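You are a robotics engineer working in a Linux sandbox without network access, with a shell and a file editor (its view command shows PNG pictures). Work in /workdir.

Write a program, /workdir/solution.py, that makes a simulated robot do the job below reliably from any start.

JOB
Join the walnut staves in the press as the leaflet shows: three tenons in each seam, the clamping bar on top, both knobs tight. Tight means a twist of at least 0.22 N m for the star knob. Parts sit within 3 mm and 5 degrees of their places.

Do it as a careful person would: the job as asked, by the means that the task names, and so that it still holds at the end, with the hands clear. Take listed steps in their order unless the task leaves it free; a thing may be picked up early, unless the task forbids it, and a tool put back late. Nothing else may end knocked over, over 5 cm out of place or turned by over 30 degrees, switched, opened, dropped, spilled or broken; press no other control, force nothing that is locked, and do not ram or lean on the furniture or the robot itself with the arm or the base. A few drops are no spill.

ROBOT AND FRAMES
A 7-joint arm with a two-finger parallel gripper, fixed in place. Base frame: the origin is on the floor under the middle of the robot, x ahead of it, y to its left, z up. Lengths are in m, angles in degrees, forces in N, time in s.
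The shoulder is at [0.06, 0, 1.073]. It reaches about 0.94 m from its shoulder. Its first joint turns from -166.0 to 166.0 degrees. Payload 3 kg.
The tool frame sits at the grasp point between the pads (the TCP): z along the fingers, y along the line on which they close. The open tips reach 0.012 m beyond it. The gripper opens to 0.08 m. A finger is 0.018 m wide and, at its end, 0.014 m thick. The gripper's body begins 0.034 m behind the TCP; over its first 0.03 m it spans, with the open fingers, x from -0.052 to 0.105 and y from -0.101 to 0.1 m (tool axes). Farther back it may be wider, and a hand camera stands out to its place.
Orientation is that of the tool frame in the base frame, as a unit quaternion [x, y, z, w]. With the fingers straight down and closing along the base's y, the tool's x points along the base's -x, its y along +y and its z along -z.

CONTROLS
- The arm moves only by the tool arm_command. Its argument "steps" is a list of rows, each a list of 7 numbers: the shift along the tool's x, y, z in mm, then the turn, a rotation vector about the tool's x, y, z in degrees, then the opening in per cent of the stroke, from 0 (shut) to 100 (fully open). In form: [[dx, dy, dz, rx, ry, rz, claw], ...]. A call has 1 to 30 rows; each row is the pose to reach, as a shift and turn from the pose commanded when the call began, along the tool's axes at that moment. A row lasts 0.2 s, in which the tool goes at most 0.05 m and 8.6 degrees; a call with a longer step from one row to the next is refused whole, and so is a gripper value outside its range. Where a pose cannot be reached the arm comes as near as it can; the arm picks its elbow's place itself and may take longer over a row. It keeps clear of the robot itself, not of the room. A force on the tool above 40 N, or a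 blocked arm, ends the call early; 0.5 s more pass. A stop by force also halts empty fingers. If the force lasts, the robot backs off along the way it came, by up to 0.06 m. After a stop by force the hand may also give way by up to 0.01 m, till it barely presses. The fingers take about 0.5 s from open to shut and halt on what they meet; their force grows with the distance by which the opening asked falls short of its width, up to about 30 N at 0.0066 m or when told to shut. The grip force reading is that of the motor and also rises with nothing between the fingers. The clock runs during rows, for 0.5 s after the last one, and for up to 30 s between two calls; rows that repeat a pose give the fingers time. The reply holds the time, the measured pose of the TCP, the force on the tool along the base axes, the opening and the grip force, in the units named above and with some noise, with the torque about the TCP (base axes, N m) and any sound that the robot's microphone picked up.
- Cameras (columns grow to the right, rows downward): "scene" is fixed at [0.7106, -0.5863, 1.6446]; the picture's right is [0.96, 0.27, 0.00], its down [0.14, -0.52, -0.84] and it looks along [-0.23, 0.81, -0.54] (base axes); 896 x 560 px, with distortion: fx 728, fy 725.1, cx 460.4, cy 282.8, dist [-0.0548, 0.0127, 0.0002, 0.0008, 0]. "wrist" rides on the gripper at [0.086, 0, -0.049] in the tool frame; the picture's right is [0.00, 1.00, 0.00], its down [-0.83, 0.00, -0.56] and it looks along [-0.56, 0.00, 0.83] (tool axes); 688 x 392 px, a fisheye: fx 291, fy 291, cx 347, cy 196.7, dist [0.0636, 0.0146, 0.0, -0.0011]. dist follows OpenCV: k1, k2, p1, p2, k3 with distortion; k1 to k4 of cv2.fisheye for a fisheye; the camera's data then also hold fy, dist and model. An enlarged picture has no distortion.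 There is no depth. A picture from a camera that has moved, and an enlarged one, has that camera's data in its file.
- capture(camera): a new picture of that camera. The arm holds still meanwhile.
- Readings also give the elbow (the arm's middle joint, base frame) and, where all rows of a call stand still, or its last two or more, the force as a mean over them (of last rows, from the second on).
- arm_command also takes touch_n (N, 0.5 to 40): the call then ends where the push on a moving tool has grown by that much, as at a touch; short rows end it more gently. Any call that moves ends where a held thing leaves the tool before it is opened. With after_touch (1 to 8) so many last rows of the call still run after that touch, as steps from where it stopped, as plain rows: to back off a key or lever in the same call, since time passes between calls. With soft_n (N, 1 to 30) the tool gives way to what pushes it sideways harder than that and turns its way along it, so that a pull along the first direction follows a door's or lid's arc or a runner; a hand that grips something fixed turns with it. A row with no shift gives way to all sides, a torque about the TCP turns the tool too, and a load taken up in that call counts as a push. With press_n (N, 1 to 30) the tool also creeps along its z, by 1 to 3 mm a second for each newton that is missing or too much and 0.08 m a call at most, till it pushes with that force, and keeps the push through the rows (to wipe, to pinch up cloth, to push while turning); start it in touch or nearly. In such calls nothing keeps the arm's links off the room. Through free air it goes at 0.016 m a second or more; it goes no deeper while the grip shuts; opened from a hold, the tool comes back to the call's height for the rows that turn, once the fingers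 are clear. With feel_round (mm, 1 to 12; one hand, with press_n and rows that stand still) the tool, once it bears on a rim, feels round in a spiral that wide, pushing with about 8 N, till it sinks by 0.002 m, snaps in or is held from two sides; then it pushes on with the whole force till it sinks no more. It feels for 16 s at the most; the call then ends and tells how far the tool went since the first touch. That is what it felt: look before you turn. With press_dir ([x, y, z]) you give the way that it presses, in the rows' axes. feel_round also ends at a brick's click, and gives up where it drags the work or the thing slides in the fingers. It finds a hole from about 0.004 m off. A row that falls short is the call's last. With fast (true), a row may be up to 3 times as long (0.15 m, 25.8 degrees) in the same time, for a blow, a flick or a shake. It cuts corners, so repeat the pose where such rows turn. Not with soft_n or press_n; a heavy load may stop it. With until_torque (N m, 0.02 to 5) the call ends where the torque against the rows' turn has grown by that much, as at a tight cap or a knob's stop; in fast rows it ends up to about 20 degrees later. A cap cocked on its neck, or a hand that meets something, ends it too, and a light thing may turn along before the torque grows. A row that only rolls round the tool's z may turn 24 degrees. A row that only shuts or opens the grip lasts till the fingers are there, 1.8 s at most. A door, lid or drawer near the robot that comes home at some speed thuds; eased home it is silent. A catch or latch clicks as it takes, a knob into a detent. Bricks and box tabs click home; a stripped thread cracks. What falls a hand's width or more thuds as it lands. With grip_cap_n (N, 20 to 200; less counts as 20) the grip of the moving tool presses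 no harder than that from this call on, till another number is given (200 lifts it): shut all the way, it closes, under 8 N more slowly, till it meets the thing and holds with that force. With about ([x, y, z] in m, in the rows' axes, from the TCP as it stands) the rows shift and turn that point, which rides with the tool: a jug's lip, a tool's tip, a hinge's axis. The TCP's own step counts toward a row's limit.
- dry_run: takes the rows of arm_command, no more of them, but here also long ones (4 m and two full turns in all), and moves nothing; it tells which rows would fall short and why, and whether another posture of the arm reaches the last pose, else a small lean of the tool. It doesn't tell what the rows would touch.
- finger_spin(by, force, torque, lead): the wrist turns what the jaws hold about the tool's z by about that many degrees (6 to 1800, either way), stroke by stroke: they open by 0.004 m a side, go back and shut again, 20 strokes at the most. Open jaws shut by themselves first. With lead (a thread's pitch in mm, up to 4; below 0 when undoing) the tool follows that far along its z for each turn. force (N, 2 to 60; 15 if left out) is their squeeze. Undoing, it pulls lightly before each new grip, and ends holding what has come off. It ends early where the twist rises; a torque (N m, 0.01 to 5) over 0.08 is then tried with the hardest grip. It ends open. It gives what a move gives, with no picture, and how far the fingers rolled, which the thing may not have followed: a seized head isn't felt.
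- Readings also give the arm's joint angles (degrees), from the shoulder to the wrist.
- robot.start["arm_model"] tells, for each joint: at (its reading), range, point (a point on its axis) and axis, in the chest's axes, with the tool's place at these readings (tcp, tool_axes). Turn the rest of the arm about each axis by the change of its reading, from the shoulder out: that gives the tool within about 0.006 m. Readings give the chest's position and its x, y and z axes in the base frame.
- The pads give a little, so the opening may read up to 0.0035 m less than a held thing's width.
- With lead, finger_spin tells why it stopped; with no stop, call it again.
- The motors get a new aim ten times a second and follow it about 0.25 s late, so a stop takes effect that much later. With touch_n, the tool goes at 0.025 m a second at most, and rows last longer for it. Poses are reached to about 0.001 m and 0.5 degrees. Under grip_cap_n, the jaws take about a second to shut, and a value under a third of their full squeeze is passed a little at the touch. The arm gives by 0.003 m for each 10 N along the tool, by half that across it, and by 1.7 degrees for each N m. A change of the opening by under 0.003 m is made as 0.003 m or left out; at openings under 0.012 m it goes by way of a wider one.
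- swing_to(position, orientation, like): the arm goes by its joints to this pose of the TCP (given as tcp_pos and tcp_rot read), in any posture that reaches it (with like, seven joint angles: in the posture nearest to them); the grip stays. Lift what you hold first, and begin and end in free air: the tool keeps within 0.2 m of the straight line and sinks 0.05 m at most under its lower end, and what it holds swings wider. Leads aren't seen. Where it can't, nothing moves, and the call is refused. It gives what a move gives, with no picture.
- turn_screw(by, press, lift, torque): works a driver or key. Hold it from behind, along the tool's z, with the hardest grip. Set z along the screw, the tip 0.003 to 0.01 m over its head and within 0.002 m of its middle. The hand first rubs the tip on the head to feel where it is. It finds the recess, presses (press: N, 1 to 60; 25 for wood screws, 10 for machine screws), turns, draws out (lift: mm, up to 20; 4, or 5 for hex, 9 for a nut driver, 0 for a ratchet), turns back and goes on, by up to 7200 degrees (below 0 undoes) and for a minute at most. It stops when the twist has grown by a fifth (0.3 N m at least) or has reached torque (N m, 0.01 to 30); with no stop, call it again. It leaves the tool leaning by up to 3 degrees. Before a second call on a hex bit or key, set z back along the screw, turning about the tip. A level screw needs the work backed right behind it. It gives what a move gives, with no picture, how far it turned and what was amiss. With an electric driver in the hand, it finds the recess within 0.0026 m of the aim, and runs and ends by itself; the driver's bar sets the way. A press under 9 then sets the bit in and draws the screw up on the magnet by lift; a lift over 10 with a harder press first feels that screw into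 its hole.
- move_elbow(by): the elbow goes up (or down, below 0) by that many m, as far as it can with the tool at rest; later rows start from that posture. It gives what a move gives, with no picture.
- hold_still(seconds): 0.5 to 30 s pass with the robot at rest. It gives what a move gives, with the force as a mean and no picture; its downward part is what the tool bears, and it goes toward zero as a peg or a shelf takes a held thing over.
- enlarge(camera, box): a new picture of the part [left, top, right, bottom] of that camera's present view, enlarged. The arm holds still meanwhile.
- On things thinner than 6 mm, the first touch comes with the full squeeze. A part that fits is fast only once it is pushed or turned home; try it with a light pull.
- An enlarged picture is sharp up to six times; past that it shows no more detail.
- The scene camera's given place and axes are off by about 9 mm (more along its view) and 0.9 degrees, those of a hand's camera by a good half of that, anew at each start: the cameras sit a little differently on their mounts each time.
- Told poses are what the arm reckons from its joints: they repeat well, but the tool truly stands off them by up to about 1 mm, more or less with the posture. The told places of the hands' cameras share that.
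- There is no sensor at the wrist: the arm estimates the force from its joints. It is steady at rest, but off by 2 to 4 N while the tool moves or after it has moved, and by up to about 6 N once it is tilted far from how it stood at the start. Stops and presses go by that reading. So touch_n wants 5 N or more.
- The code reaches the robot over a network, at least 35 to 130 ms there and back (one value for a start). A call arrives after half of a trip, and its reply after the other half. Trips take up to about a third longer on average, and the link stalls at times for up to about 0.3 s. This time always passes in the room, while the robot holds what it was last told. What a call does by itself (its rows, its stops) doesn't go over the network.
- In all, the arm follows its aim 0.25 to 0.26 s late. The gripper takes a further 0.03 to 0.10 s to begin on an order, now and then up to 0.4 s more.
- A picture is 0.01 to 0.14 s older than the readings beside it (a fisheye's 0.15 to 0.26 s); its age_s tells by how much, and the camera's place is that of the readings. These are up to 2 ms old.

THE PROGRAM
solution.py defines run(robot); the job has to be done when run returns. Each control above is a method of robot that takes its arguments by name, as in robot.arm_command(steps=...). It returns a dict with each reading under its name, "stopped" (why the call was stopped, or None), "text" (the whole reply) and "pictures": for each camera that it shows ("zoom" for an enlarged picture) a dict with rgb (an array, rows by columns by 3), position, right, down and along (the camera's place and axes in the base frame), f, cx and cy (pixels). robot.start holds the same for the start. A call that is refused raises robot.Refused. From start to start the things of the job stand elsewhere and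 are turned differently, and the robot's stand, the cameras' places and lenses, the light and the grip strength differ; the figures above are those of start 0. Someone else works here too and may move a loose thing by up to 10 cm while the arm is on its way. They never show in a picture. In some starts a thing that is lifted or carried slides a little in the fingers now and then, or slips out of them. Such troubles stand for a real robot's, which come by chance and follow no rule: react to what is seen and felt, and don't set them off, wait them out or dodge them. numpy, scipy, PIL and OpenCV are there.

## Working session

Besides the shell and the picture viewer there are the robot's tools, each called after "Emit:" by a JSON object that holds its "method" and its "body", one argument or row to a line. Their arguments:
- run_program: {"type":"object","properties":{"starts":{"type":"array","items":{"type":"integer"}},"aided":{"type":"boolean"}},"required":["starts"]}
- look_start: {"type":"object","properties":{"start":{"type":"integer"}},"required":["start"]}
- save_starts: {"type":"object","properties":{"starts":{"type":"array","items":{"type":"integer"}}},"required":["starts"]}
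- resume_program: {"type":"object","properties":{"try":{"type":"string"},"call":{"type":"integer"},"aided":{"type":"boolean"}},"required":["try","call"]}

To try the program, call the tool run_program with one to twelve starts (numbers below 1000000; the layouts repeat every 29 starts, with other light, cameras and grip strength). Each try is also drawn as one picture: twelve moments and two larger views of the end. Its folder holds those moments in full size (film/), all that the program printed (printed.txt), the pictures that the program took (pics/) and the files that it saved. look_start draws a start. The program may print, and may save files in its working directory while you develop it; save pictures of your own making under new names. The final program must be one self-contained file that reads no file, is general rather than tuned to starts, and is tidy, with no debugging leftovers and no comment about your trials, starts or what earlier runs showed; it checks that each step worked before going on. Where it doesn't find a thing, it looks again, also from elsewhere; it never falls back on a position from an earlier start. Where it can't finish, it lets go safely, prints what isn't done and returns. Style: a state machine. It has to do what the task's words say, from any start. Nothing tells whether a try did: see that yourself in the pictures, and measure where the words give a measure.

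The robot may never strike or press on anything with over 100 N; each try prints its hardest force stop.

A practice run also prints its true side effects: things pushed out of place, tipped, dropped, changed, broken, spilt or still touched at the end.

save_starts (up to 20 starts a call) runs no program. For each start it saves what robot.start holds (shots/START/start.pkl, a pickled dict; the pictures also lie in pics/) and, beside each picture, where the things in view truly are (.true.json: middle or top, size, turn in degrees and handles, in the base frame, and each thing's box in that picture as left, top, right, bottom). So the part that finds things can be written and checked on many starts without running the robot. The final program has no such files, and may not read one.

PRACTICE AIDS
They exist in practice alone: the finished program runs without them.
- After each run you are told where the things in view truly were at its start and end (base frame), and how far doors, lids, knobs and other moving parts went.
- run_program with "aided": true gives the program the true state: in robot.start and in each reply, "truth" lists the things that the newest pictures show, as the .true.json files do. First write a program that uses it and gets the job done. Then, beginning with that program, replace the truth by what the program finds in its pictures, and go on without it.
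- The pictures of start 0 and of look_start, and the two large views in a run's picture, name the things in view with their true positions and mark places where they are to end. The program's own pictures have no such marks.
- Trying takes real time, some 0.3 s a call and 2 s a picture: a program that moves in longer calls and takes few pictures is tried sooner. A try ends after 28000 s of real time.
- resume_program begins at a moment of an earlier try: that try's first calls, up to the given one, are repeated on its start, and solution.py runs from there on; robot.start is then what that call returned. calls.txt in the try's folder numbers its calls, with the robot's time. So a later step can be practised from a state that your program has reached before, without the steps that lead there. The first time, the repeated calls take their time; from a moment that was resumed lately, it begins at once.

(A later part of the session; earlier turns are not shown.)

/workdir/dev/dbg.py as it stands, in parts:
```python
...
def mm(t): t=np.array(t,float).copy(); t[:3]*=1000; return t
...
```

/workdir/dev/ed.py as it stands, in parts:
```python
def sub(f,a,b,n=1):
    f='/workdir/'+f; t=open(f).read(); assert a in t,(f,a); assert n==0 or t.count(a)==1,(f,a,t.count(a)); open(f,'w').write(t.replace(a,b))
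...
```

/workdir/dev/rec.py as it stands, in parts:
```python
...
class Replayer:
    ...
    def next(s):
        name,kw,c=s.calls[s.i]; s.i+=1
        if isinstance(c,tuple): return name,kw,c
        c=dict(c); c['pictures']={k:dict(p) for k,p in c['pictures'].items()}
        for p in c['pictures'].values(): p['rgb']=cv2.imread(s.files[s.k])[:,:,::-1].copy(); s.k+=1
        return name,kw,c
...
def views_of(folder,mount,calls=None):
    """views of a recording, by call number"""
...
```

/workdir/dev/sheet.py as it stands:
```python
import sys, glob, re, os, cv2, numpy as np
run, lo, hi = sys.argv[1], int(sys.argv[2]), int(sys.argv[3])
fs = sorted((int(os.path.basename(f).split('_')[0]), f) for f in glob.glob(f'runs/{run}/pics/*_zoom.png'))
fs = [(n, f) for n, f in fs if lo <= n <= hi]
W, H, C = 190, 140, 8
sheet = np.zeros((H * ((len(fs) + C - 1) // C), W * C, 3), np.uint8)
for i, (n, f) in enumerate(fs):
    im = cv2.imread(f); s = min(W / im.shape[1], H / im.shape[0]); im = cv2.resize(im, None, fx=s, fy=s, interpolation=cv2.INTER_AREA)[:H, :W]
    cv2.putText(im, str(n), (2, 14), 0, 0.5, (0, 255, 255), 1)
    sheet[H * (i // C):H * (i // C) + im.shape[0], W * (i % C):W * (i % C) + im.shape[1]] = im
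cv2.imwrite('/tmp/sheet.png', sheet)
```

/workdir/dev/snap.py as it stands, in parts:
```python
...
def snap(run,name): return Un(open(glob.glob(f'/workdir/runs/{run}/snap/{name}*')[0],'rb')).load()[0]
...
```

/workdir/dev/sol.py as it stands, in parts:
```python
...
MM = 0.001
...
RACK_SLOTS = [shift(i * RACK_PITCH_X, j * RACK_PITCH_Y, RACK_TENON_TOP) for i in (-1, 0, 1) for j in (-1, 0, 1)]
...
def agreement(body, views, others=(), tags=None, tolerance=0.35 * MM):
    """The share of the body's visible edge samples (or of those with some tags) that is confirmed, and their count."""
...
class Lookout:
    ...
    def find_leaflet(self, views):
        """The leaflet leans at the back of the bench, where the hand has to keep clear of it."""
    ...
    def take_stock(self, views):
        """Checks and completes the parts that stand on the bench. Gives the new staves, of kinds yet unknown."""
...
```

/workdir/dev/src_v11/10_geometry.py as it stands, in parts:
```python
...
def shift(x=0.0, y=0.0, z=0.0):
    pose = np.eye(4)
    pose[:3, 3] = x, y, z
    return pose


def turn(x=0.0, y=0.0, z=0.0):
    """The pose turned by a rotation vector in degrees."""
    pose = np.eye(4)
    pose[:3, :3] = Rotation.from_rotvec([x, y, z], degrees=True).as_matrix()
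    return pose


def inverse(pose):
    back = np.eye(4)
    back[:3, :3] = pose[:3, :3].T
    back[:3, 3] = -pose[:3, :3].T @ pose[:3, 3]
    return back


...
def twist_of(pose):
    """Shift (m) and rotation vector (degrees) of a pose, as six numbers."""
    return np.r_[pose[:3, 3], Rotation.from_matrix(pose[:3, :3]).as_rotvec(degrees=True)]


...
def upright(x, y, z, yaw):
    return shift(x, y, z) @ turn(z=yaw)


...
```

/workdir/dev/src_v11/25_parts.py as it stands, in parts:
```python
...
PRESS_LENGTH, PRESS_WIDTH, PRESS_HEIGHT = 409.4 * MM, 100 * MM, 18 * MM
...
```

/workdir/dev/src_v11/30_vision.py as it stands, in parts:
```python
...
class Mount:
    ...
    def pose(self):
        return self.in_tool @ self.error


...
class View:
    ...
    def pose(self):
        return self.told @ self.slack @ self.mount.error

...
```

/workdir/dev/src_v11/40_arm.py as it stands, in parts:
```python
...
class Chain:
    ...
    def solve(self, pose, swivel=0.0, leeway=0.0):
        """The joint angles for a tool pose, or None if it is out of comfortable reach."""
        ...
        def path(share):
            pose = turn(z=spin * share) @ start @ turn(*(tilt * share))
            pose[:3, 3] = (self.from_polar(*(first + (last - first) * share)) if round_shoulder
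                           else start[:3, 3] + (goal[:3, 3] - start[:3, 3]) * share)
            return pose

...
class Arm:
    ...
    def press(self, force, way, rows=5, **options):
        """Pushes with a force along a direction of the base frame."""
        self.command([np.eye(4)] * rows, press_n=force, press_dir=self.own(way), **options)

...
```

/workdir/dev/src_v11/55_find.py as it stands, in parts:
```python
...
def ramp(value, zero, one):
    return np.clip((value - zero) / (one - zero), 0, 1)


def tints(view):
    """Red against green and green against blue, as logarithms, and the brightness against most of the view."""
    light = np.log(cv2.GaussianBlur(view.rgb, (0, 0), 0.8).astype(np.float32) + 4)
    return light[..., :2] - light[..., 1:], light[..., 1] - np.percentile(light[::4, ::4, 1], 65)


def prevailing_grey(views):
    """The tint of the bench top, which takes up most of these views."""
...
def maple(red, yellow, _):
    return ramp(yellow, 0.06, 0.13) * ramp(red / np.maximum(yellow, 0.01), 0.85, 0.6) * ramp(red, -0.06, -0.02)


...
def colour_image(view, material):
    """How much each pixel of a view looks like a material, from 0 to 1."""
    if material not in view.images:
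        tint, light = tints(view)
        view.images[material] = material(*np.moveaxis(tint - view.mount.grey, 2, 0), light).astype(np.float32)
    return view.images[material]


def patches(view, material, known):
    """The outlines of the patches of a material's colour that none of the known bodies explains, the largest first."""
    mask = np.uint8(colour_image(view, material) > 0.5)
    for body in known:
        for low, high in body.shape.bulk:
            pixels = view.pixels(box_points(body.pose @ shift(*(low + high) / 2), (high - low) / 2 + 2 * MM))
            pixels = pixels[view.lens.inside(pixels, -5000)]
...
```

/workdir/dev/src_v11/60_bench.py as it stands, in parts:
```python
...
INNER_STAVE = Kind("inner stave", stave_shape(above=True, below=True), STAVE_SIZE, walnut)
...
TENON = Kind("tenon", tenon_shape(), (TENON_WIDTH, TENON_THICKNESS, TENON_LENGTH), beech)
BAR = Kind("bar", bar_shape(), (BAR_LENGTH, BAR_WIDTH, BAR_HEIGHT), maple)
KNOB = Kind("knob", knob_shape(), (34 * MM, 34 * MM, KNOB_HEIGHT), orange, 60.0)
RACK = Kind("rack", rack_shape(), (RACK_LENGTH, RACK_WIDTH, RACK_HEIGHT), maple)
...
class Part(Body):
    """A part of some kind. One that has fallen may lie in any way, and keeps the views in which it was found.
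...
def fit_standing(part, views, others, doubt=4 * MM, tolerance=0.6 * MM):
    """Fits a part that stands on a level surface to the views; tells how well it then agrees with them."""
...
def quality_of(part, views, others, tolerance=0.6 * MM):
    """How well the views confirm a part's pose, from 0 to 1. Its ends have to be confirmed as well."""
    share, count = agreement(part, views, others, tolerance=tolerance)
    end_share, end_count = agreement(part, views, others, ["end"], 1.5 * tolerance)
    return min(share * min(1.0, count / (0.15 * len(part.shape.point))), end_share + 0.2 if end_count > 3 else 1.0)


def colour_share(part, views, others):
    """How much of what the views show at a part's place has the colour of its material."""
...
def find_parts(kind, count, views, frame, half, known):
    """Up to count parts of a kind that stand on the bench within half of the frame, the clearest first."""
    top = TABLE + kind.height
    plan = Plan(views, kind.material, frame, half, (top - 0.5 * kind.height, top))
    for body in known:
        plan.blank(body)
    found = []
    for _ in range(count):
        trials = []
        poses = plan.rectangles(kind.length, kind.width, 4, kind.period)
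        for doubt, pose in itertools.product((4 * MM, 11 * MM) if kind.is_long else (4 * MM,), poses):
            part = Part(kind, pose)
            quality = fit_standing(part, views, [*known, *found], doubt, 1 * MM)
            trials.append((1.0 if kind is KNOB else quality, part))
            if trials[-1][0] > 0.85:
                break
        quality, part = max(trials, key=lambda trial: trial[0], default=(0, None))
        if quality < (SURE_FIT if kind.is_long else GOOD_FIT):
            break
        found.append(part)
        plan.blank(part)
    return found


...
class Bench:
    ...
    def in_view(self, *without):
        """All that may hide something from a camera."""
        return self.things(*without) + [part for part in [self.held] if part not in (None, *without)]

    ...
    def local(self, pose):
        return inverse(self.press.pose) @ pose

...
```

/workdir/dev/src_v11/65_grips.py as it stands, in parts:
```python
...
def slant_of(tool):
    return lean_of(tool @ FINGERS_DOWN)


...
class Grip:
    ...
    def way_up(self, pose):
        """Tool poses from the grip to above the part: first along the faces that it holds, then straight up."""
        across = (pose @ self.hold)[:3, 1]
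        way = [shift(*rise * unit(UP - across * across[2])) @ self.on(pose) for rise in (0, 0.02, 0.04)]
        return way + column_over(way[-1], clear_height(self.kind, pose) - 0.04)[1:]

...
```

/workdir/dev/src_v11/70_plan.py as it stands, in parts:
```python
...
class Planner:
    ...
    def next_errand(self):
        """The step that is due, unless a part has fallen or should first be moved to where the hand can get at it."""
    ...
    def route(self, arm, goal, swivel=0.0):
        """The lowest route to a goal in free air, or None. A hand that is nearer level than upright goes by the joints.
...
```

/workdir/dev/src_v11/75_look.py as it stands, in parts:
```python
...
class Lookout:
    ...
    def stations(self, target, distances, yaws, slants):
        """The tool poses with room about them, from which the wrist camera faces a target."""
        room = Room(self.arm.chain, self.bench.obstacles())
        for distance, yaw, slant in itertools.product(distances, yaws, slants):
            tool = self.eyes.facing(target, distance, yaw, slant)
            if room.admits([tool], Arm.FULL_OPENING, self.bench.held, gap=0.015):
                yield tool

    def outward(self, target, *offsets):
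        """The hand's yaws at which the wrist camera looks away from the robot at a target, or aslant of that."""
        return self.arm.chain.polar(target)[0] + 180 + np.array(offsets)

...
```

```bash
cd /workdir && sed -n 1,306p src/30_vision.py; ls dev
```

```text
# ---------------------------------------------------------------- pictures and edge fitting

PIXEL_MIDDLE = 0.5
CONTRAST_AXES = np.array([[0.33, 0.34, 0.33], [2.0, -2.0, 0.0], [0.6, 0.6, -1.2]], np.float32)
EDGE_CONTRAST = 0.035
SAMPLE_SHARE = 0.2


class Lens:
    """A camera's projection, as told in a picture's data."""

    def __init__(self, picture):
        self.focal = np.array([picture["f"], picture.get("fy", picture["f"])], float)
        self.centre = np.array([picture["cx"], picture["cy"]], float)
        self.fisheye = picture["dist"] if picture.get("model") == "fisheye" else None
        self.size = np.array(picture["rgb"].shape[1::-1], float)

    def project(self, points):
        """Pixels of points in the camera's frame; what is behind the camera lands far outside."""
        depth = points[..., 2:]
        flat = points[..., :2] / np.maximum(depth, 1e-4)
        if self.fisheye is not None:
            radius = np.maximum(np.linalg.norm(flat, axis=-1, keepdims=True), 1e-9)
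            angle = np.arctan(radius)
            flat = flat / radius * angle * np.polyval([*self.fisheye[3::-1], 1], angle ** 2)
        return np.where(depth > 0.005, flat * self.focal + self.centre - PIXEL_MIDDLE, -1e4)

    def inside(self, pixels, margin=0.0):
        return np.all((pixels >= margin) & (pixels <= self.size - 1 - margin), axis=-1)


class Mount:
    """The wrist camera's told place in the tool frame, how it truly sits relative to that, and its colour cast."""

    SPREAD = (5 * MM,) * 3 + (0.6,) * 3

    def __init__(self, in_tool):
        self.in_tool, self.error, self.grey = in_tool, np.eye(4), np.zeros(2)

    @property
    def pose(self):
        return self.in_tool @ self.error


def told_pose(picture):
    pose = shift(*picture["position"])
    pose[:3, :3] = Rotation.from_matrix(np.column_stack([picture[k] for k in ("right", "down", "along")])).as_matrix()
    return pose


class View:
    """A picture of the wrist camera, with the camera's pose and the opening of the fingers that hide part of it."""

    def __init__(self, picture, mount, tool, opening):
        self.rgb, self.lens = picture["rgb"], Lens(picture)
        self.mount, self.opening = mount, opening
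        tool = tool.copy()
        tool[:3, :3] = told_pose(picture)[:3, :3] @ mount.in_tool[:3, :3].T
        self.told, self.slack = tool @ mount.in_tool, np.eye(4)
        self.images = {}

    @property
    def pose(self):
        return self.told @ self.slack @ self.mount.error

    def pixels(self, points):
        return self.lens.project(apply(inverse(self.pose), points))

    def scale(self, point):
        """Pixels to the metre at a point."""
        return self.lens.focal[0] / apply(inverse(self.pose), point)[2]

    def surface_at(self, pixel, bodies):
        """Where a pixel's line of sight meets one of the bodies or the bench."""
        ray = self.pose[:3, :3] @ np.r_[(pixel + PIXEL_MIDDLE - self.lens.centre) / self.lens.focal, 1]
        points = self.pose[:3, 3] + np.arange(0.1, 1.2, 0.003)[:, None] * ray
        blocks = [(body.pose, body.shape.solids) for body in bodies]
        return points[np.argmax(behind_blocks(self.pose[:3, 3], points, blocks) | (points[:, 2] < TABLE))]

    def in_camera(self, body):
        """The body's pose in the camera's frame."""
        return inverse(self.mount.pose if body.held else self.pose) @ body.pose

    def sees(self, points, bodies=()):
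        """Which points of the base frame are in the picture and not hidden."""
        points = apply(inverse(self.pose), points)
        seen = self.lens.inside(self.lens.project(points), 2)
        seen[seen] = ~self.hidden(points[seen], bodies)
        return seen

    def contrast_image(self, blur):
        """Brightness and two colour differences, all as logarithms, so that light and cast matter little."""
        if blur not in self.images:
            smooth = cv2.GaussianBlur(self.rgb.astype(np.float32), (0, 0), blur)
            self.images[blur] = cv2.transform(np.log(smooth + 40), CONTRAST_AXES)
        return self.images[blur]

    def hidden(self, points, bodies):
        """Which points, given in the camera's frame, lie behind one of the bodies or the fingers."""
        blocks = [(self.in_camera(body), body.shape.solids) for body in bodies]
        return behind_blocks(np.zeros(3), points, [*blocks, (inverse(self.mount.pose), hand_blocks(self.opening))])


def behind_blocks(eye, points, blocks):
    """Which points an eye cannot see for the blocks: pairs of a pose and boxes in its frame."""
    hidden = np.zeros(len(points), bool)
    for pose, solids in blocks:
        back = inverse(pose)
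        hidden |= segments_hit(apply(back, eye), apply(back, points), solids)
    return hidden


def segments_hit(origin, ends, solids):
    """Which of the lines from the origin to the ends pass through one of the boxes (low, high)."""
    way = ends - origin
    rate = 1 / np.where(np.abs(way) < 1e-9, 1e-9, way).T
    enter, leave = 0.0, 1.0
    for axis in range(3):
        first, second = (np.outer(solids[:, side, axis] - origin[axis], rate[axis]) for side in (0, 1))
        enter, leave = np.maximum(enter, np.minimum(first, second)), np.minimum(leave, np.maximum(first, second))
    return np.any(enter < leave, axis=0)


def sample(image, pixels):
    """Bilinear samples of an image at an array of pixels with two leading axes."""
    return cv2.remap(image, np.clip(pixels, -1e4, 1e4).astype(np.float32), None, cv2.INTER_LINEAR,
                     borderMode=cv2.BORDER_REPLICATE)


class Body:
    """A shape at a pose: in the base frame or, while it is held, in the tool frame."""

    def __init__(self, shape, pose, held=False):
        self.shape, self.pose, self.held = shape, pose, held


class EdgeScan:
    """The contrast across every visible edge sample of a body in one undistorted view."""

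    STEPS = 16

    def __init__(self, view, body, others, reach):
        self.view, self.body = view, body
        pose = view.in_camera(body)
        self.index, local = body.shape.facing(inverse(pose)[:3, 3])
        points = apply(pose, local)
        pixels = view.lens.project(points)
        ahead = view.lens.project(points + 1e-4 * body.shape.tangent[self.index] @ pose[:3, :3].T) - pixels
        scale = view.lens.focal[0] / np.maximum(points[:, 2], 0.005)
        keep = view.lens.inside(pixels, 4) & (np.linalg.norm(ahead, axis=1) > 0.2e-4 * scale)
        keep[keep] = ~view.hidden(points[keep], [body, *others])
        self.index, self.count = self.index[keep], int(keep.sum())
        if not self.count:
            return
        local, points, pixels, self.scale = local[keep], points[keep], pixels[keep], scale[keep]
        along = unit(ahead[keep])
        across = along[:, ::-1] * [1, -1]
        self.weight = body.shape.weight[self.index]
        self.step = np.clip(reach * self.scale / self.STEPS, 0.5, 6.0)
        self.measure(pixels, along, across)
        slope = np.column_stack([across, -np.sum(across * points[:, :2], axis=1) / points[:, 2]]) * self.scale[:, None]
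        in_body = slope @ pose[:3, :3]
        self.by_body = np.hstack([in_body, np.radians(np.cross(local, in_body))])
        self.by_camera = -np.hstack([slope, np.radians(np.cross(points, slope))])

    def measure(self, pixels, along, across):
        step = float(np.median(self.step))
        image = self.view.contrast_image(0.7 if step < 1 else 1.2 if step < 2.2 else 2.4)
        offsets = np.arange(-self.STEPS - 2, self.STEPS + 3) * self.step[:, None]
        line = pixels[:, None] + offsets[..., None] * across[:, None]
        stride = max(1.2, step) * along[:, None]
        profile = sum(sample(image, line + k * stride) for k in (-1, 0, 1)) / 3
        change = np.linalg.norm(profile[:, 2:] - profile[:, :-2], axis=2)
        if step < 1:
            change *= (1 / step) ** 0.5
        self.change = change
        middle = change[:, 1:-1]
        self.peak = (middle >= change[:, :-2]) & (middle > change[:, 2:])
        self.strength = middle ** 2 / (middle ** 2 + EDGE_CONTRAST ** 2)

    def response(self, moves):
        """How well the edges match after each of the given twists of the body."""
        ridge = cv2.GaussianBlur(np.where(self.peak, self.strength, 0).astype(np.float32), (5, 1), 1.0)
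        column = np.rint(self.by_body @ moves.T / self.step[:, None]).astype(int) + self.STEPS
        found = np.take_along_axis(ridge, np.clip(column, 0, 2 * self.STEPS), axis=1)
        return self.weight @ np.where((column >= 0) & (column <= 2 * self.STEPS), found, 0)

    def nearest(self, expected, width):
        """The offset (pixels) and strength of the likeliest edge near the expected offsets."""
        offsets = np.arange(-self.STEPS, self.STEPS + 1) * self.step[:, None]
        merit = self.peak * self.strength * np.exp(-0.5 * ((offsets - expected[:, None]) / width[:, None]) ** 2)
        rows, best = np.arange(self.count), np.argmax(merit, axis=1)
        before, here, after = (self.change[rows, best + k] for k in (0, 1, 2))
        fine = np.clip(0.5 * (before - after) / np.minimum(before - 2 * here + after, -1e-9), -0.5, 0.5)
        return offsets[rows, best] + fine * self.step, self.strength[rows, best] * (merit[rows, best] > 1e-6)

    def noise(self):
        return np.hypot(np.maximum(0.6, 0.5 * self.step), 0.08 * MM * self.scale)

    def matched(self, tolerance):
        """Which samples have a clear edge within the tolerance (or a pixel)."""
        width = np.maximum(1.0, tolerance * self.scale)
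        offset, strength = self.nearest(np.zeros(self.count), width)
        return (np.abs(offset) < width) & (strength > 0.3)


def scan_all(bodies, views, others, reach):
    scans = [EdgeScan(view, body, [b for b in (*bodies, *others) if b is not body], reach)
             for view in views for body in bodies]
    return [scan for scan in scans if scan.count]


def search(body, views, spread, others=()):
    """Moves the body to where its edges match best within about twice the spread (a twist)."""
    spread = np.array(spread, float)
    reach = 2.2 * (spread[:3].max() + math.radians(spread[3:].max()) * body.shape.radius)
    scans = scan_all([body], views, others, reach)
    if not scans:
        return
    dice = np.random.default_rng(0)
    seeds = np.zeros((1, 6))
    for size, count in ((1.0, 2400), (0.3, 900), (0.1, 600), (0.04, 300)):
        parents = seeds[dice.integers(len(seeds), size=count)]
        moves = np.vstack([seeds, parents + dice.normal(size=(count, 6)) * spread * size])
        merit = sum(scan.response(moves) for scan in scans)
        merit = merit * (1 - 0.01 * np.sum((moves / np.maximum(spread, 1e-9)) ** 2, axis=1))
        seeds = moves[np.argsort(-merit)[:max(1, int(30 * size))]]
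    body.pose = body.pose @ from_twist(seeds[0])


def refine(priors, views, others=(), reaches=(2 * MM, 1 * MM, 0.6 * MM), mount=None, slack=None):
    """Least-squares fit of bodies to the edges in the views.

    priors maps each body to (expected pose, spread). With a mount, that is fitted too; with a slack
    (a spread), so is each view's own error.
    """
    bodies = list(priors)
    unknowns = [(body, "pose", *priors[body]) for body in bodies]
    if mount:
        unknowns.append((mount, "error", np.eye(4), Mount.SPREAD))
    if slack is not None:
        unknowns += [(view, "slack", np.eye(4), slack) for view in views]
    place = {id(owner): slice(6 * k, 6 * k + 6) for k, (owner, *_) in enumerate(unknowns)}
    stiffness = np.concatenate([np.array(spread, float) for *_, spread in unknowns]) ** -2.0
    for reach in reaches:
        scans = scan_all(bodies, views, others, reach)
        slopes = []
        for scan in scans:
            slope = np.zeros((scan.count, len(stiffness)))
            slope[:, place[id(scan.body)]] = scan.by_body
            for owner in (scan.view.mount, None if scan.body.held else scan.view):
                if id(owner) in place:
                    slope[:, place[id(owner)]] = scan.by_camera
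            slopes.append(slope)
        off = np.concatenate([twist_of(inverse(expected) @ getattr(owner, name))
                              for owner, name, expected, _ in unknowns])
        move = np.zeros(len(stiffness))
        for share in (0.5, 0.35, 0.25, 0.15, 0.1):
            normal, pull = np.diag(stiffness), -stiffness * off
            for scan, slope in zip(scans, slopes):
                noise = scan.noise()
                width = np.maximum(share * reach * scan.scale, 1.5 * noise)
                offset, strength = scan.nearest(slope @ move, width)
                trust = 1 / (1 + ((offset - slope @ move) / width) ** 2) ** 2
                weight = SAMPLE_SHARE * scan.weight * strength * trust / noise ** 2
                normal = normal + slope.T @ (weight[:, None] * slope)
                pull = pull + slope.T @ (weight * offset)
            move = np.linalg.solve(normal, pull)
        for owner, name, *_ in unknowns:
            setattr(owner, name, getattr(owner, name) @ from_twist(move[place[id(owner)]]))


def agreement(body, views, others=(), tags=None, tolerance=0.35 * MM):
    """The share of the body's visible edge samples (or of those with some tags) that is confirmed, and their count."""
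    good = total = count = 0
    for scan in scan_all([body], views, others, 1.5 * MM):
        weight = scan.weight * (True if tags is None else np.isin(body.shape.tag[scan.index], tags))
        good += weight @ scan.matched(tolerance)
        total += weight.sum()
        count += np.count_nonzero(weight)
    return good / max(total, 1e-9), count


def evidence(body, view, tolerance=0.15 * MM):
    """Visible edge samples that lie exactly on strong edges of a view count for the body, the others against it."""
    total = 0.0
    for scan in scan_all([body], [view], (), 1 * MM):
        width = np.maximum(0.7, tolerance * scan.scale)
        offset, strength = scan.nearest(np.zeros(scan.count), width)
        total += scan.weight @ (strength * np.exp(-0.5 * (offset / width) ** 2) - 0.4) / math.sqrt(scan.weight.sum())
    return total


def lock_on(view, body):
    """Gives the view the slack with which the body appears where the picture shows it; tells whether that worked."""
    trials = []
    for start in itertools.product((0, 12 * MM, -12 * MM), repeat=3):
        seen = Body(body.shape, body.pose @ shift(*start))
        search(seen, [view], (9 * MM, 9 * MM, 6 * MM, 0.4, 0.4, 0.8))
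        refine({seen: (seen.pose.copy(), [10 * MM] * 3 + [0.7, 0.7, 2.0])}, [view], reaches=(3 * MM, 1.5 * MM))
        trials.append((agreement(seen, [view], tolerance=0.7 * MM)[0], seen.pose))
        if trials[-1][0] > 0.95:
            break
    share, pose = max(trials, key=lambda trial: trial[0])
    view.slack = inverse(view.told) @ body.pose @ inverse(pose) @ view.pose @ inverse(view.mount.error)
    return share > 0.8
__pycache__
base0.py
both.sh
cal.py
col.py
common.py
dbg.py
devmore.py
devrun.py
dims.py
drops.json
drops_022.json
ed.py
exp1.py
exp2.py
exp3.py
layouts.pkl
layouts.py
layouts2.py
leaf.py
lg
m0.pkl
meas0.py
meas1.py
meas2.py
meas3.py
mkres.sh
mo.py
mont.py
rec.py
rec2.pkl
sheet.py
show1.py
show2.py
show3.py
slides.py
snap.py
sol.py
solution_031.py
solution_044.py
solution_050.py
src_v1
src_v10
src_v11
src_v2
src_v3
src_v4
src_v5
src_v6
src_v7
src_v8
src_v9
stats.py
stats2.py
stub.py
stub_bar.py
t_col.py
t_col2.py
t_conf.py
t_fall.py
t_fall_dbg.py
t_fallen.py
t_flat.py
t_hand.py
t_hand2.py
t_hand3.py
t_load.py
t_patch.py
t_plan.py
t_right.py
t_roll.py
t_room.py
t_side.py
t_snapfall.py
t_stand.py
t_survey.py
t_why.py
unused.py
```

```bash
cd /workdir && ls runs/051_start218/snap | grep -E "choose|survey" | sort -n | tr '\n' ' '; grep -nE "errand" runs/051_start218/log.txt | cut -c1-120 | head -20; cat > /tmp/expo.py <<'EOF'
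import glob,cv2,numpy as np,re,os
res={}
for d in sorted(glob.glob('/workdir/runs/0[2-5]*_start*')):
    n=int(d.split('start')[1]); f=sorted(glob.glob(d+'/pics/0[0-4]*_zoom.png'))[9:14]
    if n in res or len(f)<5: continue
    im=[cv2.imread(x) for x in f]
    res[n]=np.mean([(i[...,2]>=250).mean() for i in im]),np.mean([np.median(i[...,1]) for i in im])
print(len(res),[(n,round(a,2),int(b)) for n,(a,b) in sorted(res.items(),key=lambda x:-x[1][0])[:14]])
EOF
python3 /tmp/expo.py; cat src/45_room.py; sed -n 1,162p src/65_grips.py | grep -n "def way_up" -A14
```

```text
23_survey.pkl 62_choose.pkl 78_choose.pkl 102_choose.pkl 116_choose.pkl 134_choose.pkl 154_choose.pkl 170_choose.pkl 185_survey.pkl 206_choose.pkl 221_choose.pkl 238_choose.pkl 254_choose.pkl 269_survey.pkl 288_choose.pkl 306_choose.pkl 324_choose.pkl 341_choose.pkl 357_survey.pkl 376_choose.pkl 406_choose.pkl 429_choose.pkl 473_choose.pkl 515_choose.pkl 18:[62 107s]     errand carry knob Face at [-43.1 168.9   5.2   0.   -0.  -20. ] lean0 o0 slant0 l0 sw0 m1.0 cost0.0 -> 
33:[78 161s]     errand carry knob Face at [112.2 114.6   5.    0.   -0.  -14.4] lean0 o0 slant0 l0 sw-25 m1.0 cost0.0 -
49:[102 213s]     errand carry bar Face at [  20.9 -124.7    4.3    0.    -0.2  176. ] lean0 o0 slant0 l0 sw0 m1.0 cost0
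64:[116 249s]     errand seat first outer stave Face at [-253.6  -79.2   37.     0.3    0.2  103.3] lean0 o0 slant0 l0 s
85:[134 294s]     errand seat tenon Face at [409.1 -44.6  35.3  -0.   -0.1 145.5] lean0 o0 slant0 l0 sw0 m1.0 cost0.0 ->
103:[154 339s]     errand seat tenon Face at [381.6 -81.5  35.3  -0.   -0.1 145.3] lean0 o0 slant0 l0 sw0 m1.0 cost0.0 -
121:[170 376s]     errand seat tenon Face at [ 354.8 -121.    35.2   -0.    -0.1  145.7] lean0 o0 slant0 l0 sw0 m1.0 cos
149:[206 442s]     errand seat inner stave Face at [ 327.7 -207.6   36.8   -0.1   -0.5  173.7] lean0 o0 slant0 l0 sw0 m1
167:[221 474s]     errand seat tenon Face at [374.6 -21.   35.3  -0.   -0.1 145.6] lean0 o0 slant0 l0 sw0 m1.0 cost0.0 -
186:[238 514s]     errand seat tenon Face at [347.  -57.6  35.3  -0.   -0.1 145.9] lean0 o0 slant0 l0 sw0 m1.0 cost0.0 -
204:[254 550s]     errand seat tenon Face at [319.8 -97.3  35.2  -0.   -0.1 145.8] lean0 o0 slant0 l0 sw0 m1.0 cost0.0 -
231:[288 612s]     errand seat inner stave Face at [-465.2  -48.9   37.1    0.3   -0.1   51.5] lean0 o0 slant0 l0 sw0 m1
250:[306 657s]     errand seat tenon Face at [340.5   2.5  35.6  -0.   -0.1 146.2] lean0 o0 slant0 l0 sw0 m1.0 cost0.0 -
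269:[324 701s]     errand seat tenon Face at [312.  -33.9  35.5  -0.   -0.1 146.4] lean0 o0 slant0 l0 sw0 m1.0 cost0.0 -
288:[341 743s]     errand seat tenon Face at [284.8 -73.6  35.4  -0.   -0.1 146. ] lean0 o0 slant0 l0 sw0 m1.0 cost0.0 -
315:[376 805s]     errand seat last outer stave Face at [-333.5  -40.3   37.7    0.4    0.2   90.7] lean0 o0 slant0 l0 s
334:[406 861s]     errand seat bar Face at [  27.2 -140.9    4.5   -0.2   -0.6  176.1] lean0 o0 slant0 l0 sw0 m1.0 cost0
351:[429 910s]     errand seat knob Face at [160.8 201.5   5.3   0.1  -0.  -14.6] lean0 o0 slant0 l0 sw-25 m1.0 cost0.0 
375:[473 1070s]     errand seat knob Face at [238.2 191.6   5.1   0.1  -0.   -0.5] lean0 o0 slant0 l0 sw-25 m1.0 cost0.0
121 [(221, np.float64(0.23), 189), (173, np.float64(0.15), 160), (107, np.float64(0.09), 146), (169, np.float64(0.06), 145), (123, np.float64(0.05), 123), (162, np.float64(0.04), 134), (222, np.float64(0.02), 126), (219, np.float64(0.02), 120), (150, np.float64(0.01), 144), (208, np.float64(0.01), 125), (199, np.float64(0.01), 128), (160, np.float64(0.01), 88), (4, np.float64(0.01), 118), (181, np.float64(0.01), 124)]
# ---------------------------------------------------------------- keeping clear

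HAND_MARGIN, LIMB_MARGIN = 3 * MM, 8 * MM
SWIVELS = (0.0, 25.0, -25.0, 50.0, -50.0, 70.0, -70.0)


class Blocks:
    """Boxes at any angle, made from pairs of a pose and boxes (low, high) in its frame."""

    def __init__(self, placed):
        self.centre = np.vstack([apply(pose, boxes.mean(axis=1)) for pose, boxes in placed])
        self.half = np.vstack([(boxes[:, 1] - boxes[:, 0]) / 2 for _, boxes in placed])
        self.axes = np.vstack([np.tile(pose[:3, :3], (len(boxes), 1, 1)) for pose, boxes in placed])

    def gaps_to_points(self, points):
        """For each point, the distance to the nearest box."""
        local = np.einsum("mki,nmk->nmi", self.axes, points[:, None] - self.centre)
        return np.linalg.norm(np.maximum(np.abs(local) - self.half, 0), axis=2).min(axis=1)

    def gaps_to_boxes(self, pose, boxes):
        """For each box in the pose's frame, the gap to the nearest box along the best separating axis."""
        mine, theirs = (boxes[:, 1] - boxes[:, 0])[:, None] / 2, self.half
        turned = pose[:3, :3].T @ self.axes
        size = np.abs(turned)
        apart = apply(inverse(pose), self.centre) - boxes.mean(axis=1)[:, None]
        my_faces = np.abs(apart) - mine - np.einsum("mij,mj->mi", size, theirs)
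        their_faces = (np.abs(np.einsum("nmi,mij->nmj", apart, turned)) - theirs
                       - np.einsum("ni,mij->nmj", mine[:, 0], size))
        one, two = [1, 2, 0], [2, 0, 1]
        edges = (np.abs(apart[..., two, None] * turned[:, one] - apart[..., one, None] * turned[:, two])
                 - mine[..., one, None] * size[:, two] - mine[..., two, None] * size[:, one]
                 - theirs[:, None, one] * size[..., two] - theirs[:, None, two] * size[..., one])
        length = np.sqrt(np.maximum(1 - turned ** 2, 0))
        edges = np.where(length > 0.05, edges / np.maximum(length, 0.05), -1.0)
        return np.maximum(np.maximum(my_faces, their_faces).max(axis=2), edges.max(axis=(2, 3))).min(axis=1)


class Room:
    """Tells whether the arm, with what it holds, keeps clear of some bodies, by a share of the usual margins.

    Leeway lets the joints come nearer to their stops, so that a plan stays feasible while it is carried out.
    """

    def __init__(self, chain, bodies, margins=1.0, leeway=0.0):
        self.chain, self.leeway = chain, leeway
        self.hand_margin, self.limb_margin = margins * HAND_MARGIN, margins * LIMB_MARGIN
        self.blocks = Blocks([(body.pose, body.shape.bulk) for body in bodies])

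    def joints(self, tool, swivel):
        return self.chain.solve(tool, swivel, self.leeway)

    def hand_gap(self, tool, opening):
        """The room that is left round the hand; the fingers need less of it than its body."""
        gaps = self.blocks.gaps_to_boxes(tool, np.vstack([hand_blocks(opening), HAND_EXTRAS]))
        return min(gaps[1:-len(HAND_EXTRAS)].min(), min(gaps[0], *gaps[-len(HAND_EXTRAS):]) - self.hand_margin)

    def body_gap(self, pose, shape):
        return self.blocks.gaps_to_boxes(pose, shape.bulk).min()

    def limb_gap(self, joints):
        """The room that is left round the wrist and the forearm; negative for a pose out of reach (no joints)."""
        if joints is None:
            return -1.0
        balls = self.chain.limbs(joints)
        return (self.blocks.gaps_to_points(balls[:, :3]) - balls[:, 3]).min() - self.limb_margin

    def fits_hand(self, tool, opening, load, gap):
        return (self.hand_gap(tool, opening) >= gap
                and (load is None or self.body_gap(tool @ load.pose, load.shape) >= gap))

    def fits_posture(self, joints, opening, load, gap):
        return self.fits_hand(self.chain.place(joints)[0], opening, load, gap) and self.limb_gap(joints) >= gap

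    def swivel_for(self, tools, opening, load=None, gap=0.5 * MM, swivels=SWIVELS):
        """A swivel with which all the tool poses are in reach and leave the gap (one, or one for each); else None."""
        tests = list(zip(tools, np.broadcast_to(gap, len(tools))))
        if all(self.fits_hand(tool, opening, load, gap) for tool, gap in tests):
            for swivel in swivels:
                if all(self.limb_gap(self.joints(tool, swivel)) >= min(gap, 5 * MM) for tool, gap in tests):
                    return swivel
        return None

    def admits(self, tools, opening, load=None, gap=0.5 * MM, swivel=0.0):
        return self.swivel_for(tools, opening, load, gap, (swivel,)) is not None
46:    def way_up(self, pose):
47-        """Tool poses from the grip to above the part: first along the faces that it holds, then straight up."""
48-        across = (pose @ self.hold)[:3, 1]
49-        way = [shift(*rise * unit(UP - across * across[2])) @ self.on(pose) for rise in (0, 0.02, 0.04)]
50-        return way + column_over(way[-1], clear_height(self.kind, pose) - 0.04)[1:]
51-
52-    def spares_part(self):
53-        """Whether the hand's body keeps clear of the part."""
54-        hand = np.vstack([hand_blocks(0)[:1], HAND_EXTRAS])
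55-        return Blocks([(np.eye(4), self.kind.shape.bulk)]).gaps_to_boxes(self.hold, hand).min() > 2 * HAND_MARGIN
56-
57-    def holds(self, width):
58-        return self.widths[0] < width < self.widths[1]
59-
60-
```

```bash
cd /workdir && cat > dev/t_end.py <<'EOF'
import sys; sys.path.insert(0,'/workdir/dev')
from snap import *
import time
def L(b,p): return np.round(mm(twist_of(b.local(p))),0)
for yaw in (47,137,227,317):
    job=snap('051_start218','288_choose'); b,pl,arm=job.bench,job.planner,job.arm
    part=next(p for p in b.loose if p.kind is INNER_STAVE)
    part.pose=upright(0.55,0.026,0.89,yaw)@turn(y=90)@inverse(INNER_STAVE.centre); part.sightings=[1]
    t=time.time(); e=pl.next_errand(); g=e.grip
    above=g.way_up(part.pose)[-1]
    print(yaw,e.way,type(g).__name__,'slant',slant_of(above),'sw',e.swivel,'at',L(b,above),round(time.time()-t,1),'q',np.round(arm.chain.solve(above,e.swivel,0)))
    arm.opening=g.opening
    for along in (-0.42,0.42):
        spot=b.press.pose@shift(along,0,-PRESS_HEIGHT)
        arm.pose=next(job.lookout.stations(spot[:3,3],(0.55,0.65),job.lookout.outward(spot[:3,3],0),(28,20,12))); arm.swivel=0.0
        r=pl.route(arm,above,e.swivel); print('   from',along,np.round(arm.chain.solve(arm.pose)),bool(r),r and len(r.postures))
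EOF
python3 dev/t_end.py; sed -n 1,261p src/40_arm.py | grep -nE "def travel" -A36; grep -n "swing_to" runs/050_start218/calls.txt | wc -l; python3 dev/sheet.py 050_start218 330 520
```

```text
47 turn FaceGrip slant 68.00000000000001 sw 0.0 at [ 481. -166.  372.  -87.   84.   59.] 2.0 q [ -11.  -24.    0.  149.   88.   52. -117.]
   from -0.42 [93. 10.  0. 90. -0. 86. -0.] True 6
   from 0.42 [ 18. -24.   0. 128.  -0.  82.  -0.] True 6
137 turn FaceGrip slant 68.00000000000001 sw 0.0 at [ 493. -154.  372.  148.    3. -100.] 0.0 q [ -13.   25.    0.   84.   37.  129. -143.]
   from -0.42 [93. 10.  0. 90. -0. 86. -0.] False None
   from 0.42 [ 18. -24.   0. 128.  -0.  82.  -0.] False None
227 turn FaceGrip slant 68.0 sw 0.0 at [ 481. -166.  372.  -87.   84.   59.] 0.0 q [ -11.  -24.    0.  149.   88.   52. -117.]
   from -0.42 [93. 10.  0. 90. -0. 86. -0.] True 6
   from 0.42 [ 18. -24.   0. 128.  -0.  82.  -0.] True 6
317 turn FaceGrip slant 68.0 sw 0.0 at [ 493. -154.  372.  148.    3. -100.] 0.0 q [ -13.   25.    0.   84.   37.  129. -143.]
   from -0.42 [93. 10.  0. 90. -0. 86. -0.] False None
   from 0.42 [ 18. -24.   0. 128.  -0.  82.  -0.] False None
205:    def travel(self, route):
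206-        if not route:
207-            raise Trouble("there is no free way for the hand")
208-        if self.swivel:
209-            self.climb(route.hub, self.swivel)
210-            if route.poses:
211-                self.set_elbow(0.0)
212-        self.run_freely([*straight(self.pose, route.hub), *route.poses])
213-        for joints in route.postures:
214-            self.swing(self.chain.place(joints)[0], joints)
215-        self.climb(route.goal, route.swivel, rest=3)
216-
217-    def swing(self, pose, joints):
218-        self.note(self.robot.swing_to(position=pose[:3, 3].tolist(), like=joints.tolist(),
219-                                      orientation=Rotation.from_matrix(pose[:3, :3]).as_quat().tolist()))
220-
221-    def climb(self, goal, swivel, rest=0):
222-        """Goes straight to a goal. An elbow that is set aside drifts back meanwhile, so it is set anew on the way."""
223-        start = self.pose
224-        way = twist_of(inverse(start) @ goal)
225-        pieces = 1 + int(np.linalg.norm(way[:3]) / 0.07) * bool(swivel)
226-        self.set_elbow(swivel)
227-        for piece in range(1, pieces + 1):
228-            self.move(start @ from_twist(way * piece / pieces), rest=rest * (piece == pieces))
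229-            if swivel:
230-                self.set_elbow(swivel)
231-
232-    def set_elbow(self, swivel):
233-        """Brings the elbow to where the planner reckons with it, in steps so small that the tool stays."""
234-        self.swivel, chain, pose = swivel, self.chain, self.pose
235-        swivel *= self.SWIVEL_LEAD
236-        joints = chain.solve(pose, swivel, LEEWAY)
237-        if joints is None or np.linalg.norm(chain.place(joints)[1][3] - chain.place(self.joints)[1][3]) < 0.025:
238-            return
239-        stray = np.linalg.norm(chain.place((joints + self.joints) / 2)[0][:3, 3] - pose[:3, 3])
240-        for step in np.linspace(self.joints[2], swivel, 1 + math.ceil(math.sqrt(stray / 0.005)))[1:]:
241-            like = chain.solve(pose, step, LEEWAY)
145
```

```bash
cd /workdir && python3 - <<'EOF'
import cv2,numpy as np,glob
np.set_printoptions(precision=2,suppress=True,linewidth=200)
ims=[cv2.imread(f'runs/050_start221/pics/{n:03d}_zoom.png') for n in (29,34,90,294,297,164)]
print([i.shape for i in ims])
print(np.bincount(ims[0][...,2].ravel())[236:])
S=np.zeros((2*420,3*520,3),np.uint8)
for k,i in enumerate(ims):
    s=min(520/i.shape[1],420/i.shape[0]); i=cv2.resize(i,None,fx=s,fy=s,interpolation=cv2.INTER_AREA)[:420,:520]
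    S[420*(k//3):420*(k//3)+i.shape[0],520*(k%3):520*(k%3)+i.shape[1]]=i
cv2.imwrite('/tmp/m.png',S)
EOF
ls runs/051_start221/ov | grep -E "^(649|730|811|913)" 
```

```text
[(688, 688, 3), (688, 688, 3), (688, 688, 3), (688, 688, 3), (688, 688, 3), (688, 688, 3)]
[ 2745  3030  3474  3774  3885  3596  3291  3116  3084  3176  3306  3202  2869  2410  2097  2276  3571 10165 24973 89765]
649_confirm.jpg
730_confirm.jpg
811_confirm.jpg
913_confirm.jpg
```

View /tmp/m.png

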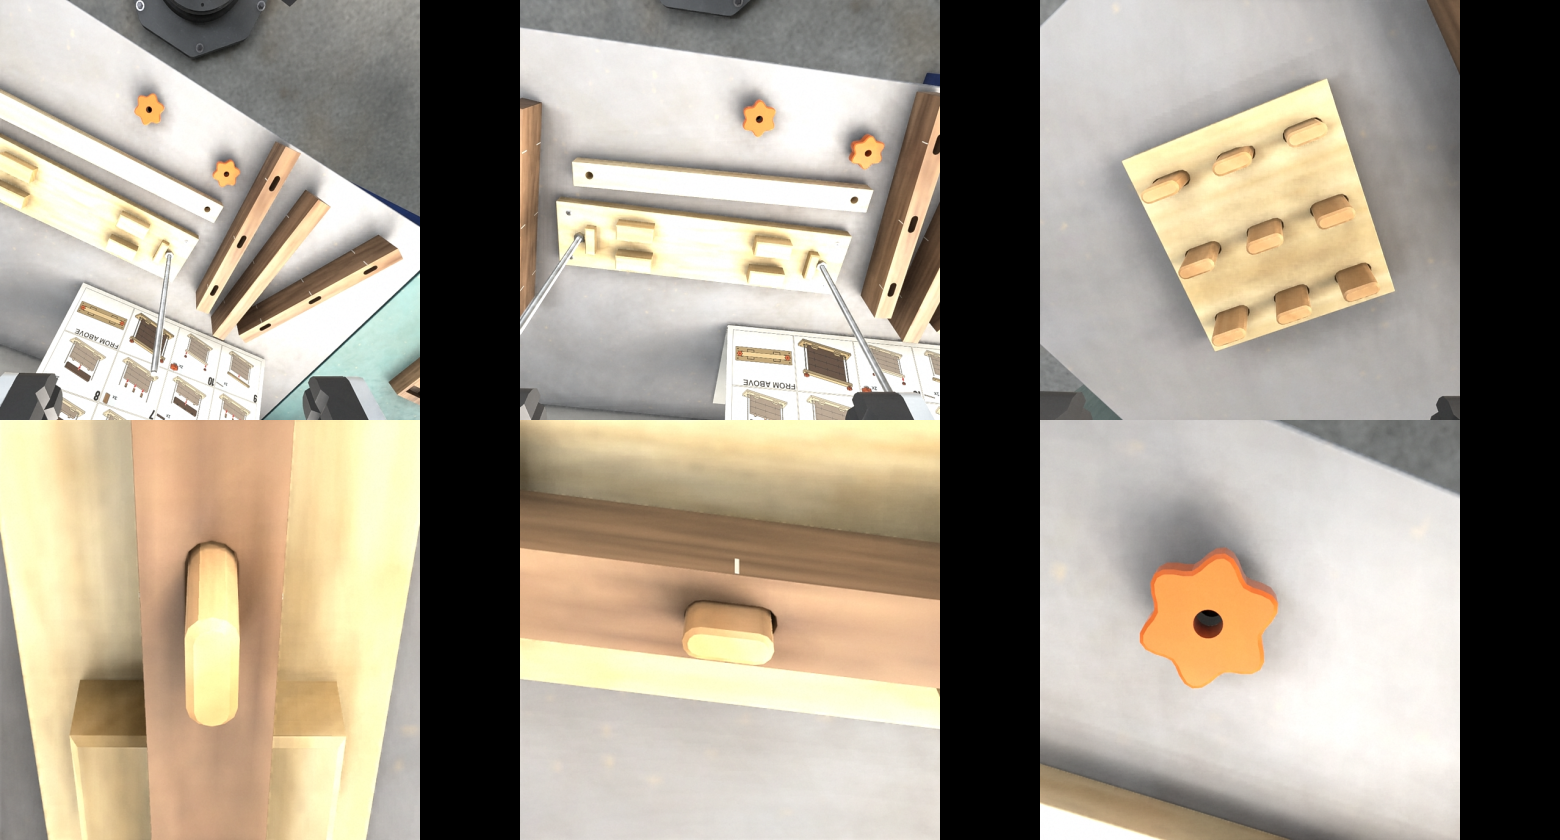

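```bash
cd /workdir && python3 - <<'EOF'
import sys
sys.path.insert(0,'dev')
from ed import sub
f='src/55_find.py'
sub(f,'''    """How much each pixel of a view looks like a material, from 0 to 1."""
    if material not in view.images:
        tint, light = tints(view)
        view.images[material] = material(*np.moveaxis(tint - view.mount.grey, 2, 0), light).astype(np.float32)
    return view.images[material]
''','''    """How much each pixel of a view looks like a material, from 0 to 1.

    Where the picture's red is burnt out, the thing may be redder than it looks. Where its green is too, it may be maple.
    """
    if material not in view.images:
        tint, light = tints(view)
        red, yellow = np.moveaxis(tint - view.mount.grey, 2, 0)
        burnt = ramp(cv2.GaussianBlur(view.rgb, (0, 0), 0.8).astype(np.float32), 249, 253)
        lost = burnt[..., 0] * np.maximum(yellow, 0)
        colours = [material(red + share * lost, yellow, light) for share in (0, 0.3, 0.6, 0.9)]
        view.images[material] = np.max([*colours, 0.6 * burnt[..., 1] * (material is maple)], axis=0).astype(np.float32)
    return view.images[material]
''')
sub(f,'''    Where the picture's red is burnt out, the thing may be redder than it looks. Where its green is too, it may be maple.
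''','''    Where the red is burnt out, a thing may be redder than it looks. Where the green is so too, it may be maple.
''')
f='src/60_bench.py'
sub(f,'''            trials.append((1.0 if kind is KNOB else quality, part))
            if trials[-1][0] > 0.85:
                break
''','''            if all(np.linalg.norm((part.pose - other.pose)[:3, 3]) > kind.width / 2 for other in (*known, *found)):
                trials.append((1.0 if kind is KNOB else quality, part))
                if trials[-1][0] > 0.85:
                    break
''')
EOF
./build.sh; awk 'length>120' dev/sol.py
cat > dev/t_burn.py <<'EOF'
import sys; sys.path.insert(0,'/workdir/dev')
from snap import *
import rec,time
run='051_start221'
job=snap(run,'18_survey'); b,lo=job.bench,job.lookout; mount=job.eyes.mount
V=rec.views_of('/workdir/runs/'+run,mount,set(range(19,72))|{649,730,811,913,151,148,591,609})
print(sorted(V))
def L(p): return np.round(mm(twist_of(b.local(p))),1)
views=[V[k] for k in sorted(V) if k<=35]
mount.grey=prevailing_grey(views); print(mount.grey)
lo.find_leaflet(views); t=time.time(); lo.take_stock(views)
for p in [*b.loose,b.rack]: print(p.kind.name,L(p.pose),round(quality_of(p,views,b.in_view(p),MM),2))
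print(time.time()-t)
for k in (71,591,609):
  if k in V:
    rack=Part(RACK,b.rack.pose); ten=[Part(TENON,rack.pose@s) for s in RACK_SLOTS]
    fit_standing(rack,[V[k]],ten); ten=[Part(TENON,rack.pose@s) for s in RACK_SLOTS]
    print(k,[(round(float(colour_share(t,[V[k]],[rack]+[o for o in ten if o is not t])),2),round(float(fit_standing(t,[V[k]],[rack]+[o for o in ten if o is not t],doubt=0.7*MM,tolerance=0.4*MM)),2)) for t in ten])
bar=next((p for p in b.loose if p.kind is BAR),None)
if bar:
  for k in (649,730,811,913):
    p=Part(BAR,bar.pose.copy()); q=fit_standing(p,[V[k]],[b.press],doubt=3*MM); print(k,L(p.pose),q,agreement(p,[V[k]],[b.press],tolerance=0.6*MM),agreement(p,[V[k]],[b.press],['end'],0.9*MM))
EOF
python3 dev/t_burn.py; grep -nE "errand|confirm" runs/051_start221/log.txt | tail -8 | cut -c1-200
```

```text
[21, 24, 28, 32, 35, 38, 41, 47, 50, 54, 58, 61, 65, 71, 151, 591, 609, 649, 730, 811, 913]
[0.011 0.018]
last outer stave [250.1 -22.5  38.7  -0.1   0.   83.6] 0.99
last outer stave [-255.9  -93.4   37.5    0.1    0.    95.8] 0.98
last outer stave [-328.   -55.7   37.5    0.1    0.    90.1] 0.97
last outer stave [-429.9  -62.5   36.6    0.1    0.1   66.6] 1.0
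bar [-14.5 -98.    4.3   0.    0.1   2.1] 0.79
knob [ -43.7 -188.     4.8    0.     0.    37.4] 0.75
knob [-185.4 -166.2    5.    -0.     0.   -20.6] 0.7
rack [405.7 -73.2   6.6  -0.1  -0.1 163.2] 0.88
3.960919141769409
71 [(0.96, 0.87), (0.94, 0.93), (0.92, 0.94), (0.96, 0.9), (0.92, 0.99), (0.94, 0.97), (0.99, 0.92), (0.96, 0.91), (0.74, 0.86)]
591 [(0.01, 0.17), (0.05, 0.24), (0.91, 0.97), (0.02, 0.19), (0.03, 0.22), (0.92, 0.95), (0.01, 0.16), (0.02, 0.37), (0.81, 0.97)]
609 [(0.01, 0.22), (0.06, 0.24), (0.94, 0.98), (0.01, 0.18), (0.04, 0.37), (0.94, 0.95), (0.01, 0.25), (0.03, 0.38), (0.85, 0.94)]
649 [-13.5 -99.5   4.1   0.    0.    1.9] 0.5972222222222222 (np.float64(1.0), np.int64(43)) (np.float64(1.0), np.int64(28))
730 [-13.7 -99.2   4.    0.    0.    1.9] 0.5833333333333334 (np.float64(1.0), np.int64(42)) (np.float64(1.0), np.int64(28))
811 [-13.3 -99.3   4.1   0.    0.    1.9] 0.5833333333333334 (np.float64(1.0), np.int64(42)) (np.float64(1.0), np.int64(28))
913 [-13.5 -99.2   4.    0.    0.    1.9] 0.5972222222222222 (np.float64(1.0), np.int64(43)) (np.float64(1.0), np.int64(28))
294:[646 1234s]     errand slide bar Face at [-14.7 -98.2   3.9   0.    0.    2. ] lean0 o-186 slant12 l0 sw0 m1.0 cost9.9 -> [ -14.7 -138.2    4.    -0.    -0.1    2. ]
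296:[649 1247s]     confirm False [-14.7 -98.2   3.9   0.    0.    2. ] 0.16
317:[724 1364s]     errand slide bar Face at [-14.7 -98.1   3.7  -0.   -0.1   2. ] lean0 o-186 slant12 l0 sw0 m1.0 cost9.9 -> [ -14.7 -138.1    4.    -0.    -0.1    2. ]
319:[730 1382s]     confirm False [-14.7 -98.1   3.7  -0.   -0.1   2. ] 0.38
340:[805 1499s]     errand slide bar Face at [-14.5 -98.    3.6   0.   -0.1   2. ] lean0 o-186 slant12 l0 sw0 m1.0 cost9.9 -> [ -14.5 -138.     4.    -0.    -0.1    2. ]
342:[811 1518s]     confirm False [-14.5 -98.    3.6   0.   -0.1   2. ] 0.36
366:[910 1691s]     errand slide bar Face at [ -14.7  -98.     3.5    0.2   -0.  -178. ] lean0 o186 slant12 l0 sw0 m1.0 cost9.9 -> [ -14.7 -138.     4.     0.1   -0.1 -178. ]
368:[913 1705s]     confirm False [ -14.7  -98.     3.5    0.2   -0.  -178. ] 0.37
```

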